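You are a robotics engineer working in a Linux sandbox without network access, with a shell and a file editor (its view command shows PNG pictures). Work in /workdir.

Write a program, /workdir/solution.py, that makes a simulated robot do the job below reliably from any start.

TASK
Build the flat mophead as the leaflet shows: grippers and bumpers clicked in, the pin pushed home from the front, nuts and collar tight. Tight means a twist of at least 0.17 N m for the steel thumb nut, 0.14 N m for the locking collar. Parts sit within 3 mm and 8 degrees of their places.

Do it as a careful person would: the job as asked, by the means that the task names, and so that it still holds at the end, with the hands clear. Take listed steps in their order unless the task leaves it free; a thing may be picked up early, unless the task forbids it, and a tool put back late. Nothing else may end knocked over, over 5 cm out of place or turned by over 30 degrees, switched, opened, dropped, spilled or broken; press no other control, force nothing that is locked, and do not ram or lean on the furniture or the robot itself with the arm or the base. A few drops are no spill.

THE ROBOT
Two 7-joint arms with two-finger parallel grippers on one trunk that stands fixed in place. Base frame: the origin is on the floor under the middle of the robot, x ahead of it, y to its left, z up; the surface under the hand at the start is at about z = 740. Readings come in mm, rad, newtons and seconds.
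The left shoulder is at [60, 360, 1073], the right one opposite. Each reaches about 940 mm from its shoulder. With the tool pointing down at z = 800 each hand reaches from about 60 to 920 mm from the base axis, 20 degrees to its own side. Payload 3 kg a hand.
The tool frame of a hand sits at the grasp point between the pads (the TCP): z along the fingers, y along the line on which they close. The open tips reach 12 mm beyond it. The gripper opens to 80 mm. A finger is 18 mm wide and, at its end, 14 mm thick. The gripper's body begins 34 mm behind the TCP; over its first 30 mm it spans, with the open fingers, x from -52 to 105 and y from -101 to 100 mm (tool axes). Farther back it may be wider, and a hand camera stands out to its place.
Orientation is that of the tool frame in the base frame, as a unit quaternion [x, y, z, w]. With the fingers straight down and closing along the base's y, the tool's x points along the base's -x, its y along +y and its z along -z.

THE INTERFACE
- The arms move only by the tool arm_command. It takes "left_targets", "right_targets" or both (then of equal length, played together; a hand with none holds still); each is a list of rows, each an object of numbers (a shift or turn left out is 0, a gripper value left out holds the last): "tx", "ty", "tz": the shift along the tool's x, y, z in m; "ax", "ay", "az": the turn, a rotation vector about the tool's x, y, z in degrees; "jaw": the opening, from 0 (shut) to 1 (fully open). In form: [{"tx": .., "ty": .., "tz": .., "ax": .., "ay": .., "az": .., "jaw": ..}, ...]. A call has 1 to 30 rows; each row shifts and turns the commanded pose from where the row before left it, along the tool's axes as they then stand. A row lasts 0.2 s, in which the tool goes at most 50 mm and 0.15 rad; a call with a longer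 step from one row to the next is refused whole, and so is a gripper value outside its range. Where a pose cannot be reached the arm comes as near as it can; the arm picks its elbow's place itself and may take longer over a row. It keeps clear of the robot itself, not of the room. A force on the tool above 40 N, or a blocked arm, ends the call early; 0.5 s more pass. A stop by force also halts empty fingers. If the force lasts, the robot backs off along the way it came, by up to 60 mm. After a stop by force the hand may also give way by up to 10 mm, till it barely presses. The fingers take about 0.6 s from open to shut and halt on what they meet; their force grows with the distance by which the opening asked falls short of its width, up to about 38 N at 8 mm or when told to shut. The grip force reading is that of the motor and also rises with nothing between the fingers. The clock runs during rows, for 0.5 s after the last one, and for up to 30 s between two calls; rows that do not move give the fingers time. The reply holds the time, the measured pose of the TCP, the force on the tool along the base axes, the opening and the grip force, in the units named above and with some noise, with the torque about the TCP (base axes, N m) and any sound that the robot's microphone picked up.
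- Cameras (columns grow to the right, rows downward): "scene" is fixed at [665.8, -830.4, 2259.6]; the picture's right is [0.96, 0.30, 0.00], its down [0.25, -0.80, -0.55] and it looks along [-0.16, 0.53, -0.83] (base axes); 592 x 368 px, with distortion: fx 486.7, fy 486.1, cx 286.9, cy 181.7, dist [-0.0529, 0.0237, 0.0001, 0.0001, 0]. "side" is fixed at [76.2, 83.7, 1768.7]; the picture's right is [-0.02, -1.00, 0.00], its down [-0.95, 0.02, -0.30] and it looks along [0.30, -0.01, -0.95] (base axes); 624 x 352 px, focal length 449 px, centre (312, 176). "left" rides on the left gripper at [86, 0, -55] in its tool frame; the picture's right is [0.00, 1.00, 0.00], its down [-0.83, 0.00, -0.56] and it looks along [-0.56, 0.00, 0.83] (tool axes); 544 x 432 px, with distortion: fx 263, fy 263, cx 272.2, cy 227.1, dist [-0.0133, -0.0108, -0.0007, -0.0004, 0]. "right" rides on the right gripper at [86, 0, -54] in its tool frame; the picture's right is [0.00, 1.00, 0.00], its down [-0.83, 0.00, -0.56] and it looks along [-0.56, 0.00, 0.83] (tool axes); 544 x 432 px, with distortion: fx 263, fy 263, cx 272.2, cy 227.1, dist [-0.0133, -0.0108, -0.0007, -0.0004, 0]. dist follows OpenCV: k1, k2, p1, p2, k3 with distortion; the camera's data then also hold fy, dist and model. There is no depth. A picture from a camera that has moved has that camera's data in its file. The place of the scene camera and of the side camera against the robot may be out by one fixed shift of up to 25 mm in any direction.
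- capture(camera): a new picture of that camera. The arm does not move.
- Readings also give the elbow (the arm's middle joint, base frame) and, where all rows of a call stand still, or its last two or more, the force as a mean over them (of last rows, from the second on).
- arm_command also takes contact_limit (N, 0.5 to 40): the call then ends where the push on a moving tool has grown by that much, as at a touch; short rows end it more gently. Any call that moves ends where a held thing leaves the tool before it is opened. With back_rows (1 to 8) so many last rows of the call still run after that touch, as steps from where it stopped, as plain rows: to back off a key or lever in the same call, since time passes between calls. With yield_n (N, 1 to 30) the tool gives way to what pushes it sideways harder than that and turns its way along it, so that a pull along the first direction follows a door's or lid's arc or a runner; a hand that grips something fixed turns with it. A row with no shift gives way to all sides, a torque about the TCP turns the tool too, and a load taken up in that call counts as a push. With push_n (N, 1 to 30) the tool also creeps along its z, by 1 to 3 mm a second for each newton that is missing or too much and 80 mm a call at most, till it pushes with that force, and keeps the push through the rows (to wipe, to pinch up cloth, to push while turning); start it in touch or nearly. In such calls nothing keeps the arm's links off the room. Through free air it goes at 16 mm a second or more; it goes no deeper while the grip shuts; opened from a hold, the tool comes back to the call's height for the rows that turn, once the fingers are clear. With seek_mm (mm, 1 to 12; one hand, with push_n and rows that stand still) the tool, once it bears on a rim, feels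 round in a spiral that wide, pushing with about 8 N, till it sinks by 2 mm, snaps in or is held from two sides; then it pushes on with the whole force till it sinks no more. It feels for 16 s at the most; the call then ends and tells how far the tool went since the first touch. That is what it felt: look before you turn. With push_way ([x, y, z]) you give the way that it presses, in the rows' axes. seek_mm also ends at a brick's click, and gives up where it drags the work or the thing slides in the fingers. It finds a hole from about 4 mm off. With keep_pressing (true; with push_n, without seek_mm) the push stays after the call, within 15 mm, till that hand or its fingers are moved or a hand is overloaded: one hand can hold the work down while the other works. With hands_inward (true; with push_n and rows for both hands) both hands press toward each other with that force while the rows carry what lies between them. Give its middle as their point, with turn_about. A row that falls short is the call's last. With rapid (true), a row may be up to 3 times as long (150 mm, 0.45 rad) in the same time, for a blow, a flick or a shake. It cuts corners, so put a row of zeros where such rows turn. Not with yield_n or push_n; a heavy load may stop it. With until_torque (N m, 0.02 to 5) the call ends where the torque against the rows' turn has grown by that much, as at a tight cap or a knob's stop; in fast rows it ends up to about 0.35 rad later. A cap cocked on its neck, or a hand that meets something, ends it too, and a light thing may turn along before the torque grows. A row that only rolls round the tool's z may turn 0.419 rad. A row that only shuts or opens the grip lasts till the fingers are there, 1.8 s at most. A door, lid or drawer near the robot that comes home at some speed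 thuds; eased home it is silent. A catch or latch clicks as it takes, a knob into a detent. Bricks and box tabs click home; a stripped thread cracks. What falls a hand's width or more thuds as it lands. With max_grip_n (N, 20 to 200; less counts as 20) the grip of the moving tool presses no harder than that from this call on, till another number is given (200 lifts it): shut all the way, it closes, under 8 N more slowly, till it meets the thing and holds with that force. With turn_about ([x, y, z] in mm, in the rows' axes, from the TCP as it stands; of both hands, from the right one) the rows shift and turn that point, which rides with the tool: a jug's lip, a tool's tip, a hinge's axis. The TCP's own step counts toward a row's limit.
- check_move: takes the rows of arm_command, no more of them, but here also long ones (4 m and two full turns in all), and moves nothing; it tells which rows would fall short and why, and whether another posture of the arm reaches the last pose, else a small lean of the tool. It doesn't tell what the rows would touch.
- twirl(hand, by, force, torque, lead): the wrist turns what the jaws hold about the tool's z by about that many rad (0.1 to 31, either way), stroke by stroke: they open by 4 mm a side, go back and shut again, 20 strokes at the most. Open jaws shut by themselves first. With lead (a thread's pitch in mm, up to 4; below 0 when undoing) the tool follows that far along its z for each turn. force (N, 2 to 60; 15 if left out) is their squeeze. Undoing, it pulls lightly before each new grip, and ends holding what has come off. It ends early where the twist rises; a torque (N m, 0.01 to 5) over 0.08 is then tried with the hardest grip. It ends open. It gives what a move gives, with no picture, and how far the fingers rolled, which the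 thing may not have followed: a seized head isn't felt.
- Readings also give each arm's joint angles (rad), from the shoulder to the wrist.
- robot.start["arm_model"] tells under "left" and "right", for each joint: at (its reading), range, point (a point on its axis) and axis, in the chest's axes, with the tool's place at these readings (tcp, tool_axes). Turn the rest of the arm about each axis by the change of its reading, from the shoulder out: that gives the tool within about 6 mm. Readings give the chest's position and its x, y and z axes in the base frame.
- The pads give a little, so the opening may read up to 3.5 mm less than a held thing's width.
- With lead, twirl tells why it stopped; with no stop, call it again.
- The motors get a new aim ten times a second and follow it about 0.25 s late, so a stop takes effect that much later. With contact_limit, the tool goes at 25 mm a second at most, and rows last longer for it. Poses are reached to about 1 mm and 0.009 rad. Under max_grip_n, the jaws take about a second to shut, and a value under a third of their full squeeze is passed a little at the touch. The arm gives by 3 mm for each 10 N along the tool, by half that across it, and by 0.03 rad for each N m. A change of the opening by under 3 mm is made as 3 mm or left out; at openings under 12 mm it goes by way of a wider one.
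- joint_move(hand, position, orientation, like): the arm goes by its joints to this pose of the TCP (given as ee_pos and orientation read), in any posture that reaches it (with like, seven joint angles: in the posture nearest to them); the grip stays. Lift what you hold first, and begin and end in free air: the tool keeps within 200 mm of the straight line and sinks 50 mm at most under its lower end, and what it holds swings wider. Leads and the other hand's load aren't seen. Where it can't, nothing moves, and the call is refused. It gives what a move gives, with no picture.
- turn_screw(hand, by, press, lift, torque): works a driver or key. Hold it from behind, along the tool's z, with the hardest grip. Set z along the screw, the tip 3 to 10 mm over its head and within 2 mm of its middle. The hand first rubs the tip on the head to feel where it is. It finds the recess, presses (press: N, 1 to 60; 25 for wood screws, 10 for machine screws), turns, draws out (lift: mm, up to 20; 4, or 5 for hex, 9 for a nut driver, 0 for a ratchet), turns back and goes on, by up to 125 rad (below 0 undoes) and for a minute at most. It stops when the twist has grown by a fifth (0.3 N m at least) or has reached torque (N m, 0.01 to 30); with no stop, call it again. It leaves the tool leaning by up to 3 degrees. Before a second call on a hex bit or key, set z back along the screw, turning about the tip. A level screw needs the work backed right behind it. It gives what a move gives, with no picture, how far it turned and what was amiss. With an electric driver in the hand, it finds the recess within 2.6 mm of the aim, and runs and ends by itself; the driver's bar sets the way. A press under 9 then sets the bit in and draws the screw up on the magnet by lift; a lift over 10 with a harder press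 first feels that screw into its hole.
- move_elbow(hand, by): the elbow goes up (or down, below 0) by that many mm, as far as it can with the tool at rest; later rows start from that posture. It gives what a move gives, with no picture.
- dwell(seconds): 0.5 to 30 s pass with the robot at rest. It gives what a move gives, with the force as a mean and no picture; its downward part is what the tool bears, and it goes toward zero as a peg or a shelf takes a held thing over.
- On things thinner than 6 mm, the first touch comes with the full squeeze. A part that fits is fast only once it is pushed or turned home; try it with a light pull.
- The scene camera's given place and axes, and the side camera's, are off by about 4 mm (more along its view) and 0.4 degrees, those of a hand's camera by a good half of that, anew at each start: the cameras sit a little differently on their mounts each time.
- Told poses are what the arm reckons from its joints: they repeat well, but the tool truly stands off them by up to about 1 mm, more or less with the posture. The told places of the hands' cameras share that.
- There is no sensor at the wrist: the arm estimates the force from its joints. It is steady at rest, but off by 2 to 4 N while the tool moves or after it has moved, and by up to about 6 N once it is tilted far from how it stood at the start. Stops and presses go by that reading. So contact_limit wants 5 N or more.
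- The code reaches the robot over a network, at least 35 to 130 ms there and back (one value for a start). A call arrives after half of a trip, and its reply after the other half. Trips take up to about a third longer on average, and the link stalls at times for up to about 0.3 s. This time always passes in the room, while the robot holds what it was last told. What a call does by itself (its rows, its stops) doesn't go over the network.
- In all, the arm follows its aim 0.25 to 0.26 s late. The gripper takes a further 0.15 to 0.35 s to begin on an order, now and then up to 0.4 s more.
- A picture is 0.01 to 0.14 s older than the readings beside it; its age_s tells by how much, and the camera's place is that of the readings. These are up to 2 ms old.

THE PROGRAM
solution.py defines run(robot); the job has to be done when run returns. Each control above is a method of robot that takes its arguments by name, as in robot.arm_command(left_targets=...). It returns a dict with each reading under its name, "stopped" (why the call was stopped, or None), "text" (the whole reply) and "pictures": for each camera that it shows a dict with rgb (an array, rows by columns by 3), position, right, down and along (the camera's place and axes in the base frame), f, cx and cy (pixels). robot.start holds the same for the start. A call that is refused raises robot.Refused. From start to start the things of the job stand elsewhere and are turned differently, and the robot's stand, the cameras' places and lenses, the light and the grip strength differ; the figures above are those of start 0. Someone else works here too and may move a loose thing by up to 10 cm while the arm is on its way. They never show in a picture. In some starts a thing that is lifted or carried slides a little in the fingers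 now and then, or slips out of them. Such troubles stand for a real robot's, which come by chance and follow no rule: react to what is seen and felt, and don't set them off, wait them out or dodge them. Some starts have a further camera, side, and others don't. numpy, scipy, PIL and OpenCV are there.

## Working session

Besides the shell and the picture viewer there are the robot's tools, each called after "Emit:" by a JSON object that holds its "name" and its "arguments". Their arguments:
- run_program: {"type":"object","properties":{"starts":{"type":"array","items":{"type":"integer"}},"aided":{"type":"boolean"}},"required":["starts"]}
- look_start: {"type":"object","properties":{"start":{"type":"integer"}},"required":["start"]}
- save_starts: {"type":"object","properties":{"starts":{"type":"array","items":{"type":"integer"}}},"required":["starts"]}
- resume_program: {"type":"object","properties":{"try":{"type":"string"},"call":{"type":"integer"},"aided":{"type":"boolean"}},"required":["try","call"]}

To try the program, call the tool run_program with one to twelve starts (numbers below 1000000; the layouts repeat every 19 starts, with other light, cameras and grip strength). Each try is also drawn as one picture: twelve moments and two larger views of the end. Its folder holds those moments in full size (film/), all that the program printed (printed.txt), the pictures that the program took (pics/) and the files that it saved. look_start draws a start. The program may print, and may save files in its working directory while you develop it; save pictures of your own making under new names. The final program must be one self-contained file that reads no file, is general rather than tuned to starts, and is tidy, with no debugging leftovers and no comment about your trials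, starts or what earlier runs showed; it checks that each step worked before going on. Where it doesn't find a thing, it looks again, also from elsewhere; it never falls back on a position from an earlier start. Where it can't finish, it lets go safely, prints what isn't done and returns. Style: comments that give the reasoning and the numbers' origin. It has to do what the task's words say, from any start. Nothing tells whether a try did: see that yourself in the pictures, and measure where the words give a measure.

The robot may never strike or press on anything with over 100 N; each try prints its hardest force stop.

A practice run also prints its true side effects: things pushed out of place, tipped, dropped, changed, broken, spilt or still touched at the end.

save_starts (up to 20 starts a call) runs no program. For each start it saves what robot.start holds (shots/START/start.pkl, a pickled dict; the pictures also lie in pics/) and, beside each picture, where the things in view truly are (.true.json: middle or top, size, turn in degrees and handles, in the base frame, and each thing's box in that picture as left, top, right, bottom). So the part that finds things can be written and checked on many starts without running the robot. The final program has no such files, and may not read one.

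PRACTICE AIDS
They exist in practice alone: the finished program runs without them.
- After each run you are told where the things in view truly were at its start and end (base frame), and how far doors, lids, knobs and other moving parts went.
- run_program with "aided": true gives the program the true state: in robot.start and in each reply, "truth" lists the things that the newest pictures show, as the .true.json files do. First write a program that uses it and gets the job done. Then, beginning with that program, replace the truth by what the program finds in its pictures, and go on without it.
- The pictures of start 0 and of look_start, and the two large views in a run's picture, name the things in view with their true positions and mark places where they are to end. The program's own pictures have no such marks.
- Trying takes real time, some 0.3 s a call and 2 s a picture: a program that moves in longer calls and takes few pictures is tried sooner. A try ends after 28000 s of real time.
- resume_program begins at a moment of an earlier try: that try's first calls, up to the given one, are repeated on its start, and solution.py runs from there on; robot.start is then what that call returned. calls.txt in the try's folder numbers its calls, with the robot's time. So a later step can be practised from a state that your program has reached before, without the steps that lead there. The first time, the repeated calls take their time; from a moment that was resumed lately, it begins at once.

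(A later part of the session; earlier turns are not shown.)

```bash
cd /workdir && cat src/f_plan.py
```

```text
# ---------------------------------------------------------------------------------------------
# Planning: which hand takes a part, how, and by which way it gets there
# ---------------------------------------------------------------------------------------------

# start: the part's pose, as the grip counts it. grip: the tool in the part's axes. width: the part's,
# between the jaws. seat: on the frame, or None if the part is only laid elsewhere. place: where it goes.
# flipped: if it is taken with the forearm rolled over.
Plan = namedtuple('Plan', 'cost thing arm start grip width seat place flipped', defaults=[False])
PIN_TILT = -40      # with the camera up, hand and camera clear the socket while the pin goes in
PIN_STANDOFF = 90   # so far in front of its seat, the pin's tip is well clear of the socket
PIN_REST = Pose((0, 0, 7.0), rot('y', 6))
PIN_HOLD = PIN_REST.inv @ downward((-16.5, 0, 16), 180, PIN_TILT)    # the tips stay behind the head's underside


def grip_of(thing, hold, tilt):
    """The tool's pose in a part's axes. A tilted hand turns about the middle of its hold, 6 mm past
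    the TCP, and rises by as much as the corner of its tips would sink."""
    (yaw, x, y, _), angle = hold, np.radians(abs(tilt))
    height = PARTS[thing.kind].height - 6 + 9 * np.sin(angle) - 6.4 * (1 - np.cos(angle))
    grip = downward((x, y, height), yaw, tilt) @ Pose((0, 0, -6))
    # The pin is taken by the middle of its head, however it dips.
    return thing.pose.inv @ level(*thing.pose((-8, 0, 0)), thing.pose.yaw) @ grip if thing.kind == 'pin' else grip


def at_rest(kind, spot, yaw):
    return level(*spot, TABLE, yaw) @ (PIN_REST if kind == 'pin' else Pose())


def copies(kind, pose):
    """The poses in which a part looks just the same."""
    step = 15 if kind in ROUND else 360 if kind in ('clamp', 'pin') else 180
    return [pose @ level(0, 0, 0, yaw) for yaw in range(0, 360, step)]


def cheapest(options):
    best = min(options, key=lambda option: option[0], default=(np.inf,))
    return best if np.isfinite(best[0]) else None


class Planner:
    def __init__(self, bench, arms):
        self.bench, self.arms = bench, arms

    def cost(self, arm, tool, width, skip=(), lifts=(0, 50, 115), flipped=False):
        """How awkward it is to come down to this pose of the tool: inf if it can't be done."""
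        boxes = hand(width)
        if arm.side * tool.p[1] < -210 or min(tool(box.corners)[:, 2].min() for box in boxes[6:]) < TABLE + 8:
            return np.inf
        rooms = np.minimum.reduce([self.bench.rooms(tool.raised(lift), boxes, skip) for lift in (0, 25, 50)])
        if rooms.min() < -2:
            return np.inf
        # Tight places count most, and a reach across to the other side a little.
        return (self.strain(arm, [tool.raised(lift) for lift in lifts[::-1]], flipped)
                + (np.maximum(12 - rooms, 0) ** 2).sum() / 8 + max(-arm.side * tool.p[1], 0) / 50)

    def strain(self, arm, tools, flipped=False):
        """How awkward it is for the arm to take the tool straight through these poses."""
        joints, leeway = None, np.inf
        for tool in tools:
            joints = arm.solve(tool, joints, flipped)
            if joints is None or self.bench.arm_room(arm, joints) < 5:
                return np.inf
            leeway = min(leeway, arm.leeway(joints))
        # Joints near their ends count, a twisted wrist, and an elbow that swings out, as it does when the wrist is straight.
        return 40 * max(0.3 - leeway, 0) + abs(joints[6] - arm.limits[6].mean()) / 2 + 15 * abs(joints[2])

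    def pickings(self, thing, arms, holds, tilts):
        """The ways to take a part, the plainest first: each with its price, the hand, the grip and the width."""
        ways = [(abs(tilt) + 0.5 * norm(hold[1:3]) + 4 * (hold[3] != holds[0][3]), arm, grip_of(thing, hold, tilt), hold[3])
                for tilt in tilts for hold in holds for arm in arms]
        return sorted(ways, key=lambda way: way[0])

    def transfer(self, thing, goals, holds, tilts=(0, -12, 12, -22, 22), arms=None):
        """The best way for one hand to take a part to one of the goals, each a seat (or None) and a pose."""
        # The pin's rest is made for the fingers to pass beside the pin.
        skip = [thing] + self.bench.clutter_at(thing.pose.p) * (thing.kind == 'pin')
        best = None
        for price, arm, grip, width in self.pickings(thing, arms or self.arms, holds, tilts):
            if best and best.cost < price + 3:
                break
            pick = cheapest((self.cost(arm, pose @ grip, width + 12, skip), pose) for pose in copies(thing.kind, thing.pose))
            put = pick and cheapest((self.cost(arm, pose @ grip, width + 10, [thing], (0, 60, 90)), seat, pose)
                                    for seat, goal in goals for pose in copies(thing.kind, goal))
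            if put and not (best and best.cost < price + pick[0] + put[0]):
                best = Plan(price + pick[0] + put[0], thing, arm, pick[1], grip, width, *put[1:])
        return best

    def mounting(self, thing):
        if thing.kind == 'pin':
            return self.pinning(thing)
        # A part is pushed home, so it is held near its middle.
        return self.transfer(thing, [(seat, self.bench.frame.pose @ seat) for seat in self.bench.open_seats(thing.kind)],
                             [hold for hold in PARTS[thing.kind].holds if norm(hold[1:3]) < 20])

    def pinning(self, thing):
        """The pin lies too low to be taken at the slant at which it goes in, unless there is room
        round it. So it is first laid at a free spot; this plans for that, by a hand that can go on."""
        def regrip(arm, place, laying=None):
            hold = place @ PIN_HOLD
            laying = laying or downward(hold.p, hold.yaw)
            return self.cost(arm, hold, 24, [thing]) + self.strain(arm, [laying.raised(60), laying, hold]) + norm(place.p - thing.pose.p) / 100

        places = [at_rest('pin', spot, yaw) for spot in self.bench.free_spots(thing.pose.p, 48, [thing])[:180:3] for yaw in (180, 135, 225)]
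        plans = []
        for arm in self.arms:
            home, ahead = (self.bench.frame.pose @ PIN_SEAT @ Pose((-gap, 0, 0)) @ PIN_HOLD for gap in (0, PIN_STANDOFF))
            cost = self.cost(arm, ahead, 14, [thing], (0, 50), True)
            if np.isfinite(cost) and arm.solve(home, flipped=True) is not None:
                for place in sorted(places, key=functools.partial(regrip, arm))[:5]:
                    plan = self.transfer(thing, [(None, place)], PARTS['pin'].holds[:1], (0, -12, 12, -22, -35), [arm])
                    if plan:
                        plans.append(plan._replace(cost=plan.cost + cost + regrip(arm, place, place @ plan.grip), seat=PIN_SEAT))
        return cheapest(plans)

    def handy_places(self, thing, arms, away=None):
        """Free places where a part is easy to take again, the nearest first, and far from the point away."""
        kind = thing.kind
        yaws = (180,) if kind == 'pin' else (0, 90, 180, 270) if kind == 'clamp' else (0,) if kind in ROUND else (0, 90)
        spots = [spot for spot in self.bench.free_spots(thing.pose.p, 62, [thing]) if away is None or norm(spot - away[:2]) > 160]
        for spot, yaw in itertools.product(spots[:240:3], yaws):
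            place = at_rest(kind, spot, yaw)
            grip = grip_of(Thing(kind, place), PARTS[kind].holds[0], 0)
            if any(self.cost(arm, pose @ grip, 45, [thing]) < 4 for pose in copies(kind, place)[::3] for arm in arms):
                yield place

    def relay(self, thing, away=None):
        goals = [(None, place) for place in itertools.islice(self.handy_places(thing, self.arms, away), 8)]
        return self.transfer(thing, goals, PARTS[thing.kind].holds, (0, -12, 12, -22, 22, -35))

    def righting(self, thing):
        """A way to stand up a part that lies on its side. The hand comes at a slant, from the part's
        top end, and ends at the opposite slant."""
        axis = thing.pose.R[:, 2]
        middle, heading = thing.pose((0, 0, 58)), np.degrees(np.arctan2(axis[1], axis[0]))
        width, plans = PARTS[thing.kind].holds[0][3], []
        places = {arm: list(itertools.islice(self.handy_places(thing, [arm], self.bench.frame.pose.p), 6)) for arm in self.arms}
        # What shows beside it is its own shadow, or a low part on which it rests.
        skip = [thing] + self.bench.clutter_at(middle)
        for arm, tilt, flipped in itertools.product(self.arms, (-25, -35, -42, -48), (False, True)):
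            grasp = downward(middle, heading, tilt) @ Pose((0, 0, -2))
            grip, cost = thing.pose.inv @ grasp, self.cost(arm, grasp, width + 12, skip, flipped=flipped) - tilt / 4 + 5 * flipped
            turned = (place @ level(0, 0, 0, yaw) for place in places[arm] for yaw in range(0, 360, 30))
            put = np.isfinite(cost) and cheapest((self.cost(arm, place @ grip, width + 10, [thing]), place) for place in turned)
            plans += [Plan(cost + put[0], thing, arm, thing.pose, grip, width, None, put[1], flipped)] if put else []
        return cheapest(plans)

    def next_move(self, kind, moved):
        """The handiest part of a kind and its seat, or else a move that brings that nearer.
        What was moved before is not moved again."""
        things = [thing for thing in self.bench.loose if thing.kind == kind and not thing.tipped]
        # A part that lies on its side may rest on the one that is wanted, or hide it.
        tipped = [other for other in self.bench.loose if other.tipped
                  and (not things or any(np.linalg.norm(other.cloud - thing.pose.p, axis=1).min() < 35 for thing in things))]
        plan = next(filter(None, map(self.righting, sorted(tipped, key=lambda other: other.kind != kind))), None)
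        if plan or not things:
            return plan
        plan = cheapest(filter(None, map(self.mounting, things)))
        if plan and plan.cost < 45:
            return plan
        thing = plan.thing if plan else things[0]
        relay = None if thing in moved else self.relay(thing)
        if plan or relay:
            return relay if not plan or relay and relay.cost + 25 < plan.cost else plan
        others = [other for other in self.bench.loose if other is not thing and other not in moved and not other.tipped]
        others = [other for other in others if norm(other.pose.p - thing.pose.p) < (130 if other.kind == 'socket' else 90)]
        return next(filter(None, (self.relay(other, thing.pose.p) for other in others)), None)

    def freeing_pin(self):
        """A move for the pin, if it lies where the built-up frame will bar the hand from it."""
        pins = [thing for thing in self.bench.loose if thing.kind == 'pin']
        later = copy.copy(self.bench)
        later.loose = pins
        later.set_built([(kind, seat) for kind in list(PARTS)[:-2] for seat in PARTS[kind].seats])
        return None if not pins or Planner(later, self.arms).pinning(pins[0]) else self.relay(pins[0])

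    def putting_down(self, arm):
        """The nearest free place for what a hand holds."""
        kind, spots = arm.load.kind, self.bench.free_spots(arm.pose.p, 50)
        for spot in spots[::3]:
            places = (at_rest(kind, spot, yaw) for yaw in range(0, 360, 30))
            best = cheapest((self.cost(arm, place.raised(6) @ arm.inhand.inv, arm.width + 10), place) for place in places)
            if best:
                return best[1]
        raise Trouble(f'there is no free place for the {PARTS[kind].name}')

    def pressing(self, kind, seat):
        """The hand, and its pose with the low edge of the shut tips on a part that clicks in."""
        place, best = self.bench.frame.pose @ seat, None
        for tilt in (0, -12, 12, -22, 22):
            tips = (downward(place((0, 0, CLICKED[kind])), place.yaw + yaw, tilt) for yaw in range(0, 360, 15))
            tools = [tip @ Pose((-9 * np.sign(tilt), 0, -TIPS)) for tip in tips]
            options = [(self.cost(arm, tool, 0, [self.bench.frame], (0, 50)) + abs(tilt), arm, tool) for arm in self.arms for tool in tools]
            best = cheapest(options + [best] * bool(best))
            if best and best[0] < abs(tilt) + 12:
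                break
        return best

    def screwing(self, kind, tcp):
        """The hand, the yaw at which its strokes begin, and their length."""
        yaws, options = np.arange(-180, 180, 20), []
        for arm in self.arms:
            # The part in the jaws is the frame's own, so the frame is left out.
            costs = np.array([self.cost(arm, downward(tcp, yaw), PARTS[kind].holds[0][3] + 12, [self.bench.frame], (0, 50)) for yaw in yaws])
            for first, steps in itertools.product(range(len(yaws)), (8, 6, 4, 2)):
                options.append((costs[first - np.arange(steps + 1)].max() + 3 * (8 - steps), arm, yaws[first], 20 * steps))
        return cheapest(options)

    def clear_way(self, arm, first, last):
        """If hand, load and wrist stay clear while the joints go evenly from one posture to the other."""
        boxes = hand(arm.width)
        if arm.load:
            points = (arm.inhand @ arm.load.pose.inv)(arm.load.cloud)
            boxes.append(Box(*zip(points.min(0), points.max(0))))
        # The socket topples at a touch, and the joints don't keep in step exactly, so it gets a wide berth.
        tall = np.vstack([np.empty((0, 3))] + [thing.cloud[thing.cloud[:, 2] > TABLE + 60]
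                                               for thing in self.bench.things if thing.kind != 'leaflet'])
        corners, rooms = np.vstack([box.corners for box in boxes]), []
        for share in np.linspace(0, 1, int(np.abs(last - first).max() / 0.04) + 3):
            joints = first + share * (last - first)
            tool = arm.forward(joints)[0]
            if any((box.distance(tool.inv(tall)) < 40).any() for box in boxes):
                return False
            rooms.append(min(self.bench.rooms(tool, boxes).min(), self.bench.arm_room(arm, joints) + 10,
                             tool(corners)[:, 2].min() - TABLE - 10))
        # The ends may lie nearer to a wall or to the leaflet than the way between them should.
        return min(rooms) > max(8, min(20, rooms[0] - 3, rooms[-1] - 3))

    def routes(self, arm, goal, flipped=False):
        """The clear ways, the lowest first: the pose to rise to, and the pose and posture to go to,
        over the goal. What slips from a low hand does not fall far."""
        rises = sorted({max(arm.pose.p[2], TABLE + height) for height in (0, 65, 95, 130, 170, 230, 290)})
        falls = sorted({max(goal.p[2], TABLE + height) for height in (0, 95, 130, 170, 230, 290)})
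        firsts = {z: arm.solve(arm.pose.at_height(z), arm.joints) if z > arm.pose.p[2] else arm.joints for z in rises}
        lasts = {z: arm.solve(goal.at_height(z), flipped=flipped) for z in falls}
        start = arm.pose
        for rise, fall in sorted(itertools.product(rises, falls), key=lambda pair: 2 * pair[0] + pair[1]):
            if firsts[rise] is not None and lasts[fall] is not None and self.clear_way(arm, firsts[rise], lasts[fall]):
                yield start.at_height(rise), goal.at_height(fall), lasts[fall]
```

```bash
cd /workdir && cat src/g_job.py | head -290
```

```text
# ---------------------------------------------------------------------------------------------
# The job
# ---------------------------------------------------------------------------------------------

# The fork and the socket sit with play, so what goes onto them is aimed at them, not at the frame.
BASES = {'socket': ('fork', FORK_SEAT, (3, 3, 1, 1, 0.3, 1)), 'pin': ('fork', FORK_SEAT, (2, 2, 1, 0.3, 0.3, 1)),
         'collar': ('socket', SOCKET_SEAT, (3, 3, 1, 1, 1, 1))}
TRIES = 6       # for each step


class Job:
    def __init__(self, robot):
        self.link = Link(robot)
        self.arms = [Arm(self.link, name) for name in ('left', 'right')]
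        self.bench = Bench()
        self.planner = Planner(self.bench, self.arms)
        self.surveys = 0
        self.pin_is_free = False

    # Getting about and looking round

    def other(self, arm):
        return self.arms[arm is self.arms[0]]

    def try_routes(self, arm, goal, flipped=False):
        for start, end, joints in itertools.islice(self.planner.routes(arm, goal, flipped), 8):
            arm.go(start)
            if arm.posture(end, joints):
                arm.go(goal)
                return True
        return False

    def travel(self, arm, goal, flipped=False):
        if not self.try_routes(arm, goal, flipped):
            self.park(arm)
            if not self.try_routes(arm, goal, flipped):
                raise Trouble(f'there is no clear way for the {arm.name} hand')

    def park(self, arm):
        if norm(arm.pose.to(arm.parked)) > 5 and not self.try_routes(arm, arm.parked):
            # With no way known to be clear, the one that begins high is the safest.
            arm.line(arm.pose.at_height(max(arm.pose.p[2], TABLE + 220)))
            arm.swing(arm.parked)

    def survey(self, leniency=0.0):
        """Each hand looks down from four places over its half of the table; every other time, from others."""
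        shift = np.array([-30, -45]) * (self.surveys % 2)
        self.surveys += 1
        views = []
        for arm in self.arms:
            self.park(arm)
        for arm in self.arms:
            arm.jaw(80)
            own = []
            for x, y in np.array([(440, 370), (440, 125), (670, 125), (670, 370)]) + shift:
                arm.swing(Pose((x, y * arm.side, arm.parked.p[2]), arm.parked.R))
                own.append(arm.look())
            arm.swing(arm.parked)
            if arm.tint is None:
                arm.calibrate(own)
            views += own
        self.bench.survey(views, leniency)

    def refit(self, thing, views):
        """Places a loose part more exactly. From afar, the socket's turn and the clamp's ends are in doubt."""
        kind, yaws = thing.kind, {'socket': range(0, 180, 30), 'clamp': (0, 180)}.get(thing.kind, (0,))
        fits = [fit_widely(views, thing.shape, thing.pose @ level(0, 0, 0, yaw), slack_at_rest(kind, thing.pose, 4, 8),
                           self.bench.hiding(thing)) for yaw in yaws]
        best = max(fits, key=lambda fit: fit.share + 0.03 * (fit is fits[0]))
        if best.share < 0.42:
            raise Trouble(f'the {PARTS[kind].name} is not where it was')
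        thing.move(best.pose if kind == 'pin' or thing.tipped else best.pose.at_height(thing.pose.p[2]))

    def refit_frame(self, view, others):
        """The frame is loose, and work on it shifts it by a few mm."""
        frame = self.bench.frame

        def fit_from(*shift):
            return fit_shape([view], frame.shape, frame.pose @ level(*shift), (3, 3, 1.5, 0.3, 0.3, 1), others, (8, 5, 3, 2))

        fit = fit_from(0, 0, 0)
        if fit.count < 40:
            return      # too little of it is in view to tell anything
        if fit.share < 0.6:
            fit = max((fit_from(*shift) for shift in mesh((-8, 0, 8), (-8, 0, 8), [0], (-2.5, 0, 2.5))), key=lambda fit: fit.share)
        if fit.share < 0.5:
            raise Trouble('the frame is not where it was')
        frame.move(level(*fit.pose.p[:2], TABLE, fit.pose.yaw))

    # Taking and leaving

    def take(self, planning):
        """Plans, looks from high up, plans anew if the part lies otherwise, looks from near by, and takes it."""
        for _ in range(3):
            plan = planning()
            if plan is None:
                raise Trouble('the part was not found, or no hand can get at it')
            arm, thing = plan.arm, plan.thing
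            thing.move(plan.start)
            self.park(self.other(arm))
            self.travel(arm, (plan.start @ plan.grip).raised(115), plan.flipped)
            arm.jaw(plan.width + 12)
            high = arm.look()
            self.bench.check_unmoved(high)
            self.refit(thing, [high])
            change = plan.start.to(thing.pose)
            if norm(change[:2]) < 7 and norm(change[3:]) < 10:
                break
        else:
            raise Trouble(f'the {PARTS[thing.kind].name} looks different each time')
        arm.go((thing.pose @ plan.grip).raised(45), rest=1)
        self.refit(thing, [arm.look()])
        grasp = thing.pose @ plan.grip
        arm.go(grasp.raised(30), stride=8)
        if arm.feel(grasp, 8, 4):
            if arm.pose.p[2] > grasp.p[2] + 4:
                raise Trouble(f'something is in the way at the {PARTS[thing.kind].name}')
            arm.go(arm.pose.raised(1))
        self.grip(arm, thing, plan.width)
        return plan

    def grip(self, arm, thing, width):
        """Shuts the jaws, measures the part's pose in them while the table still fixes its height, and lifts it."""
        arm.jaw(0)
        if abs(arm.width - width) > 2.5:
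            raise Trouble(f'the jaws shut on {arm.width} mm, not on the {PARTS[thing.kind].name}')
        view = arm.look()
        arm.load, arm.inhand, arm.held_width = thing, self.measure_grip(view, thing), arm.width
        self.bench.loose.remove(thing)
        arm.sighted = self.sight_load(arm, view, arm.inhand)
        arm.go(arm.pose.raised(26), stride=15)      # clear of the socket's stand
        if abs(arm.width - arm.held_width) > 3:
            self.set_down(arm)
            raise Trouble(f'the {PARTS[thing.kind].name} slides down in the fingers')

    def measure_grip(self, view, thing):
        """The pose in the tool's axes of a part that has been gripped, and thereby drawn to the jaws' middle."""
        pose, slack = thing.pose, slack_at_rest(thing.kind, thing.pose, 2, 3)
        if thing.kind == 'pin':
            # The highlight along its shaft passes for an edge, so the fit is held to the jaws' line.
            pose, slack = Pose(pose.p, rot('z', wrap(view.tool.yaw - pose.yaw, 180)) @ pose.R), (2, 0.1, 1.5, 0, 4, 0.7)
        pose = pose.moved(-view.tool.inv(pose.p)[1] * view.tool.R[:, 1])
        return view.tool.inv @ fit_widely([view], thing.shape, pose, slack, self.bench.hiding(thing)).pose

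    def sight_load(self, arm, view, inhand):
        """The held part's pose in the tool as one picture gives it. It can slide along the pads and
        swivel between them."""
        shape = [Placed(solid, inhand, True) for solid in arm.load.shape]
        fit = fit_widely([view], shape, view.tool, (3, 0.15, 3, 0.5, 5, 0.5))
        return Fit(view.tool.inv @ fit.pose @ inhand, fit.share, fit.edges)

    def follow_load(self, arm, view):
        """Checks that the part is still held. One picture misjudges depth, so only a plain shift of
        the outline from where it was first seen counts as a slide."""
        name = PARTS[arm.load.kind].name
        if abs(arm.width - arm.held_width) > 3:
            raise Trouble(f'the {name} has slipped from the fingers')
        now = self.sight_load(arm, view, arm.sighted.pose)
        slide = now.pose @ arm.sighted.pose.inv
        slid = any(np.abs(e.misses(view.tool @ slide) - e.misses(view.tool)).max() > 2.5 for e in now.edges)
        # A like background takes away up to 40 % of the edges; a new pose has to be better proven.
        if now.share < (0.75 if slid else 0.5) * arm.sighted.share:
            raise Trouble(f'the {name} has shifted far in the fingers')
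        if slid:
            arm.inhand, arm.sighted = slide @ arm.inhand, now
        return [(arm.load.shape, view.tool @ arm.inhand)]

    def let_go(self, arm, gap=10):
        thing, pose = arm.load, arm.pose @ arm.inhand
        arm.load = None
        arm.jaw(arm.width + gap)
        return thing, pose

    def set_down(self, arm):
        """Puts the load down by feel, however it sits in the jaws."""
        arm.feel(arm.pose.at_height(TABLE), 6, 2.5)
        self.let_go(arm)

    def lay(self, arm, place, gap=10):
        """Sets the load on the table and opens the jaws."""
        self.travel(arm, (place @ arm.inhand.inv).raised(60))
        self.follow_load(arm, arm.look())
        goal = place @ arm.inhand.inv
        arm.feel(goal.raised(5), 8, 4) or arm.feel(goal.raised(-4))
        if arm.pose.p[2] > goal.p[2] + 7:
            self.bench.fixed.append(clutter(place.p[:2] + mesh((-20, 20), (-20, 20))))
            raise Trouble('the free spot is taken')
        thing, pose = self.let_go(arm, gap)
        thing.move(at_rest(thing.kind, pose.p[:2], place.yaw))
        self.bench.loose.append(thing)
        return thing

    def move_aside(self, plan):
        tipped = plan.thing.tipped
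        self.lay(plan.arm, plan.place)
        plan.arm.withdraw()
        if tipped:
            self.survey()

    # Putting together

    def aim(self, arm, seat, turn=Pose()):
        """Looks, and tells where the tool must be for its load to sit in the seat."""
        view, kind = arm.look(), arm.load.kind
        held = self.follow_load(arm, view)
        self.refit_frame(view, held)
        place = self.bench.frame.pose @ seat
        if kind == 'pin' and not self.bench.socket_stands([view], held):
            raise Trouble('the socket does not stand in the fork')
        if kind in BASES:
            seen = self.seat_by_base(view, kind, seat, held)
            place = level(*seen.p[:2], seen.p[2] if kind == 'pin' else place.p[2], seen.yaw)
        return place @ turn @ arm.inhand.inv

    def seat_by_base(self, view, kind, seat, others=()):
        """Where a seat is, going by the part that carries it."""
        base, base_seat, slack = BASES[kind]
        fit = self.bench.fit_built([view], base, base_seat, slack, others)
        if fit.share < 0.4:
            raise Trouble(f'the {PARTS[base].name} is not in its place')
        return fit.pose @ base_seat.inv @ seat

    def mount(self, plan):
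        """Lowers the held part into its seat, pushes it home and lets go."""
        arm, kind, seat, snaps = plan.arm, plan.thing.kind, plan.seat, self.link.snaps
        part, start = PARTS[kind], seat.raised(THREADS[kind].length if kind in THREADS else 0)
        turn = level(0, 0, 0, plan.place.yaw - (self.bench.frame.pose @ seat).yaw)
        goal = self.bench.frame.pose @ start @ turn @ arm.inhand.inv
        self.travel(arm, goal.raised(part.entry + 45))
        goal = self.aim(arm, start, turn)
        for _ in range(3):
            arm.go(goal.raised(part.entry + 10), rest=1)
            goal = self.aim(arm, start, turn)
            if self.lower(arm, goal, kind):
                break
            arm.feel(arm.pose.at_height(goal.p[2] + part.entry + 10), 10, 4)
        else:
            raise Trouble(f'the {part.name} does not go in')
        self.let_go(arm)
        self.bench.set_built(self.bench.built + [(kind, seat)])
        arm.withdraw()
        if kind in CLICKED and self.link.snaps > snaps:
            self.bench.fast.append(seat)
        else:
            self.inspect(arm, kind, seat, start @ turn)

    def lower(self, arm, goal, kind):
        """Goes down till the part bears, pushes, and tells if it got home. On a rim it feels round for the way in."""
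        part, snaps = PARTS[kind], self.link.snaps

        def home():
            return self.link.snaps > snaps or arm.pose.p[2] - goal.p[2] < 2.5

        arm.go(goal.raised(part.entry + 3), stride=3)
        arm.feel(goal.raised(-4))
        if kind in CLICKED or not home():
            # A part that has only caught on a chamfer goes on; a search would then drag the frame about.
            arm.push(part.push)
        if not home():
            arm.push(8, seek_mm=4)
            if kind in CLICKED:
                arm.push(part.push)
        return home()

    def inspect(self, arm, kind, seat, expected):
        """Checks by sight that a part has stayed where it was left."""
        view = arm.look()
        self.refit_frame(view, [])
        fit = self.bench.fit_built([view], kind, seat, (2, 2, 2, 1, 1, 2 * (kind not in ROUND)), offsets=[seat.inv @ expected])
        if fit.share < 0.3 or norm((self.bench.frame.pose @ expected).to(fit.pose)[:3]) > 5:
            self.bench.strike_off(seat)
            raise Trouble(f'the {PARTS[kind].name} does not sit in its place')

    def press(self, kind, seat):
        """Clicks in, with the shut tips, a part that was not heard to click in the fingers."""
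        plan = self.planner.pressing(kind, seat)
        if plan is None:
            raise Trouble(f'no hand has room to press the {PARTS[kind].name}')
        _, arm, top = plan
        snaps = self.link.snaps
        self.park(self.other(arm))
        self.travel(arm, top.raised(45))
        arm.jaw(0)
        for force in (30, 33, 33):
            arm.go(top.raised(9))
            arm.feel(top.raised(-4))
            arm.push(force)
            if self.link.snaps > snaps:
```

```bash
cd /workdir && cat src/g_job.py | tail -n +291
```

```text
                break
        else:
            print(f'A {PARTS[kind].name} made no click when pressed; it may have been in already.')
        arm.go(top.raised(50))
        self.bench.fast.append(seat)

    def screw(self, kind, seat):
        """Screws a nut or the collar down in strokes, and tightens it."""
        thread, width = THREADS[kind], PARTS[kind].holds[0][3]
        tcp = (self.bench.frame.pose @ seat).raised(thread.height).p
        plan = self.planner.screwing(kind, tcp)
        if plan is None:
            raise Trouble(f'no hand has room to turn the {PARTS[kind].name}')
        _, arm, yaw, stroke = plan
        self.park(self.other(arm))
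        self.travel(arm, downward(tcp, yaw).raised(50))
        arm.jaw(width + 10)
        view = arm.look()
        self.bench.check_unmoved(view)
        self.refit_frame(view, [])
        heights = [level(0, 0, up) for up in np.linspace(0, thread.length, 3)]
        fit = self.bench.fit_built([view], kind, seat, (2, 2, 1, 0, 0, 0), offsets=heights)
        if fit.share < 0.5:
            raise Trouble(f'the {PARTS[kind].name} is not on its thread')
        ready = downward((*fit.pose.p[:2], tcp[2]), yaw)
        arm.go(ready.raised(25))
        if arm.feel(ready, 8, 4) and arm.pose.p[2] > tcp[2] + 3:
            raise Trouble(f'the fingers do not pass round the {PARTS[kind].name}')

        def twist(angle, torque):
            """One stroke at a time, so that the hand stays where it has room. Tells if the torque was met."""
            reply = self.link.call('twirl', hand=arm.name, by=np.radians(angle), torque=torque, lead=thread.pitch)
            arm.go(ready)
            return 'torque asked' in (reply['stopped'] or '')

        if not any(twist(stroke, thread.tight) for _ in range(int(2 * 360 * thread.length / thread.pitch / stroke))):
            raise Trouble(f'the {PARTS[kind].name} does not get tight')
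        # Half as much again for margin, or as much as the pads can give before they slip.
        twist(30, 1.6 * thread.tight)
        arm.withdraw()
        self.inspect(arm, kind, seat, seat)
        self.bench.fast.append(seat)
        if kind == 'collar':
            self.bench.fast.remove(PIN_SEAT)    # twisting the collar works the pin out a little

    def insert_pin(self, plan):
        arm, helper = plan.arm, self.other(plan.arm)
        self.regrip_pin(plan)
        self.travel(arm, self.bench.frame.pose @ PIN_SEAT @ Pose((-PIN_STANDOFF, 0, 0)) @ arm.inhand.inv, flipped=True)
        goal = self.aim(arm, PIN_SEAT)
        way = (self.bench.frame.pose @ PIN_SEAT).R[:, 0]
        try:
            self.hold_frame(helper)
            self.feed_pin(arm, goal, way)
            self.let_go(arm)
            self.bench.set_built(self.bench.built + [('pin', PIN_SEAT)])
            arm.go(arm.pose.moved(-30 * way), rest=1)
            self.push_pin_home(arm, 0)
        finally:
            helper.line(helper.pose.raised(70))
            self.park(helper)
            arm.line(arm.pose.moved(-20 * way), stride=10)      # so that the hand can rise past the socket

    def regrip_pin(self, plan):
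        """Lays the pin at the planned spot, and takes it again at the slant at which it goes in."""
        arm = plan.arm
        # The jaws open by 2 mm a side only, so that the pin can't roll off while the hand tilts.
        pin = self.lay(arm, plan.place, 4)
        arm.go(arm.pose.raised(2), (pin.pose @ PIN_HOLD).raised(3), rest=1)
        self.refit(pin, [arm.look()])
        grasp = at_rest('pin', pin.pose.p[:2], plan.place.yaw) @ PIN_HOLD
        arm.go(grasp.raised(3))
        if arm.feel(grasp.raised(-4), 5, 1):
            arm.go(arm.pose.raised(1.2), rest=1)
        self.grip(arm, pin, plan.width)

    def feed_pin(self, arm, goal, way):
        """Aims, and feeds the held pin through the fork and the socket till it is all but home."""
        def gap():
            return (goal.p - arm.pose.p) @ way

        def is_in(within):
            """A pin that has slid off the cheek also gets ahead, but off the hole's line."""
            return gap() < within and norm(np.cross(goal.p - arm.pose.p, way)) < 5

        for _ in range(3):
            for ahead in (50, 41):
                arm.go(goal.moved(-ahead * way), rest=1)
                goal = self.aim(arm, PIN_SEAT)
            arm.go(goal.moved(-36 * way), rest=1)
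            arm.feel(goal.moved(2 * way), 6)
            if not is_in(28):
                arm.push(12, way, seek_mm=3)
            if is_in(28):
                # It catches as it enters the rear cheek. The held frame stands 14 N.
                arm.feel(goal.moved(4 * way), PARTS['pin'].push, 1)
            if is_in(8):
                return
            arm.line(arm.pose.moved((gap() - 50) * way), stride=3)
        raise Trouble('the pin does not go in')

    def hold_frame(self, arm):
        """Presses the loose frame to the table, on a rear gripper, turned to keep clear of the other hand."""
        frame = self.bench.frame.pose
        top = downward(frame((-arm.side * RING_X, RING_Y, PLATE + CLICKED['gripper'] + TIPS)), frame.yaw + 90 - arm.side * 140)
        arm.jaw(0)
        self.travel(arm, top.raised(70))
        arm.go(top.raised(6))
        arm.feel(top.raised(-4))
        arm.push(30, keep_pressing=True)

    def push_pin_home(self, arm, least):
        """With the hand in front of the pin: pushes it in with the shut tips, so many times at least
        and till it is seen to be home. The pictures put its head up to 1.5 mm too far out."""
        for pushes in range(4):
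            view = arm.look()
            self.refit_frame(view, [])
            home, fit = self.seat_by_base(view, 'pin', PIN_SEAT), self.bench.fit_pin([view])
            if fit.share < 0.4:
                raise Trouble('the pin is not in the fork')
            out = -home.to(fit.pose)[0]
            if out < 2.5 and pushes >= least:
                self.bench.fast.append(PIN_SEAT)
                return
            # At this slant the tips' front edge lies 15 mm ahead of the TCP and 3.7 mm under it.
            touch = level(*home.p, home.yaw) @ downward((-PIN_HEAD - 15, 0, 3.7), 180, PIN_TILT)
            way, back = home.R[:, 0], arm.pose
            arm.jaw(0)
            arm.go(touch.moved(-(out + 6) * way), rest=1)
            arm.feel(touch.moved(1.5 * way), 6 + out, 1)
            arm.go(back, rest=1)
            arm.jaw(30)
        raise Trouble('the pin is not home')

    def return_to_pin(self):
        before = self.bench.frame.pose @ PIN_SEAT @ Pose((-35, 0, 0)) @ PIN_HOLD
        best = cheapest((self.planner.cost(arm, before, 30, [self.bench.frame], (0, 50), True), arm) for arm in self.arms)
        if best is None:
            raise Trouble('no hand gets in front of the pin')
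        arm = best[1]
        self.park(self.other(arm))
        arm.jaw(30)
        self.travel(arm, before.moved(before.R[:, 2] * (-30, -30, 0)), flipped=True)
        arm.go(before, rest=1)
        self.push_pin_home(arm, 1)

    # The steps, and what is done when one goes wrong

    def free_pin(self):
        if self.planner.freeing_pin():
            self.move_aside(self.take(self.planner.freeing_pin))
        self.pin_is_free = True

    def fit_part(self, kind):
        """Puts one more part of a kind on the frame, after any moves that it takes to get at it."""
        moved = []
        while len(moved) < 5:
            plan = self.take(lambda: self.planner.next_move(kind, moved))
            if plan.seat is not None:
                return self.insert_pin(plan) if kind == 'pin' else self.mount(plan)
            self.move_aside(plan)
            moved.append(plan.thing)
        raise Trouble(f'no hand can get at the {PARTS[kind].name}')

    def to_do(self):
        """The steps that remain, in the leaflet's order, each with its name."""
        if not self.pin_is_free:
            yield 'making room for the pin', self.free_pin
        for kind, part in PARTS.items():
            seats = [seat for built, seat in self.bench.built if built == kind]
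            names = [f'{part.name} {k + 1}' if len(part.seats) > 1 else f'the {part.name}' for k in range(len(part.seats))]
            for name, seat in zip(names, seats):
                if seat in self.bench.fast:
                    continue
                if kind in CLICKED:
                    yield f'clicking in {name}', functools.partial(self.press, kind, seat)
                elif kind in THREADS:
                    yield f'tightening {name}', functools.partial(self.screw, kind, seat)
                elif kind == 'pin':
                    yield 'pushing the pin home', self.return_to_pin
            for name in names[len(seats):]:
                yield f'fitting {name}', functools.partial(self.fit_part, kind)

    def stand_clear(self, anywhere=False):
        """Lays what is held at a free place, or just where it is, and takes the hands away."""
        for arm in sorted(self.arms, key=lambda arm: arm.pose.p[2]):
            if arm.load and arm.width > 8:
                if not anywhere:
                    arm.feel(arm.pose.at_height(max(arm.pose.p[2], TABLE + 110)), 15, 5)
                    self.travel(arm, (self.planner.putting_down(arm) @ arm.inhand.inv).raised(60))
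                self.set_down(arm)
            arm.load = None
            if arm.pose.p[2] < TABLE + 160:
                arm.jaw(arm.width + 6)
                arm.line(arm.pose.raised(50))
            self.park(arm)

    def work(self):
        """Does step after step. After a trouble it clears the hands, looks round anew and sees what remains."""
        troubles, in_doubt = Counter(), True
        while True:
            name, step = next(self.to_do(), (None, None))
            if step is None or troubles[name] == TRIES:
                return
            try:
                if in_doubt:
                    self.stand_clear(anywhere=troubles[name] > 3)
                    self.survey(0.04 * max(troubles[name] - 1, 0))
                else:
                    step()
                in_doubt = False
            except Trouble as trouble:
                print(f'Trouble in {name}: {trouble}.')
                troubles[name] += 1
                in_doubt = True


def run(robot):
    job = Job(robot)
    job.work()
    for anywhere in (False, True):
        try:
            job.stand_clear(anywhere)
            break
        except Trouble as trouble:
            print(f'The hands are not clear: {trouble}.')
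    undone = [name for name, _ in job.to_do()]
    print(f"Not done: {', '.join(undone)}." if undone else 'The mophead is built.')
```

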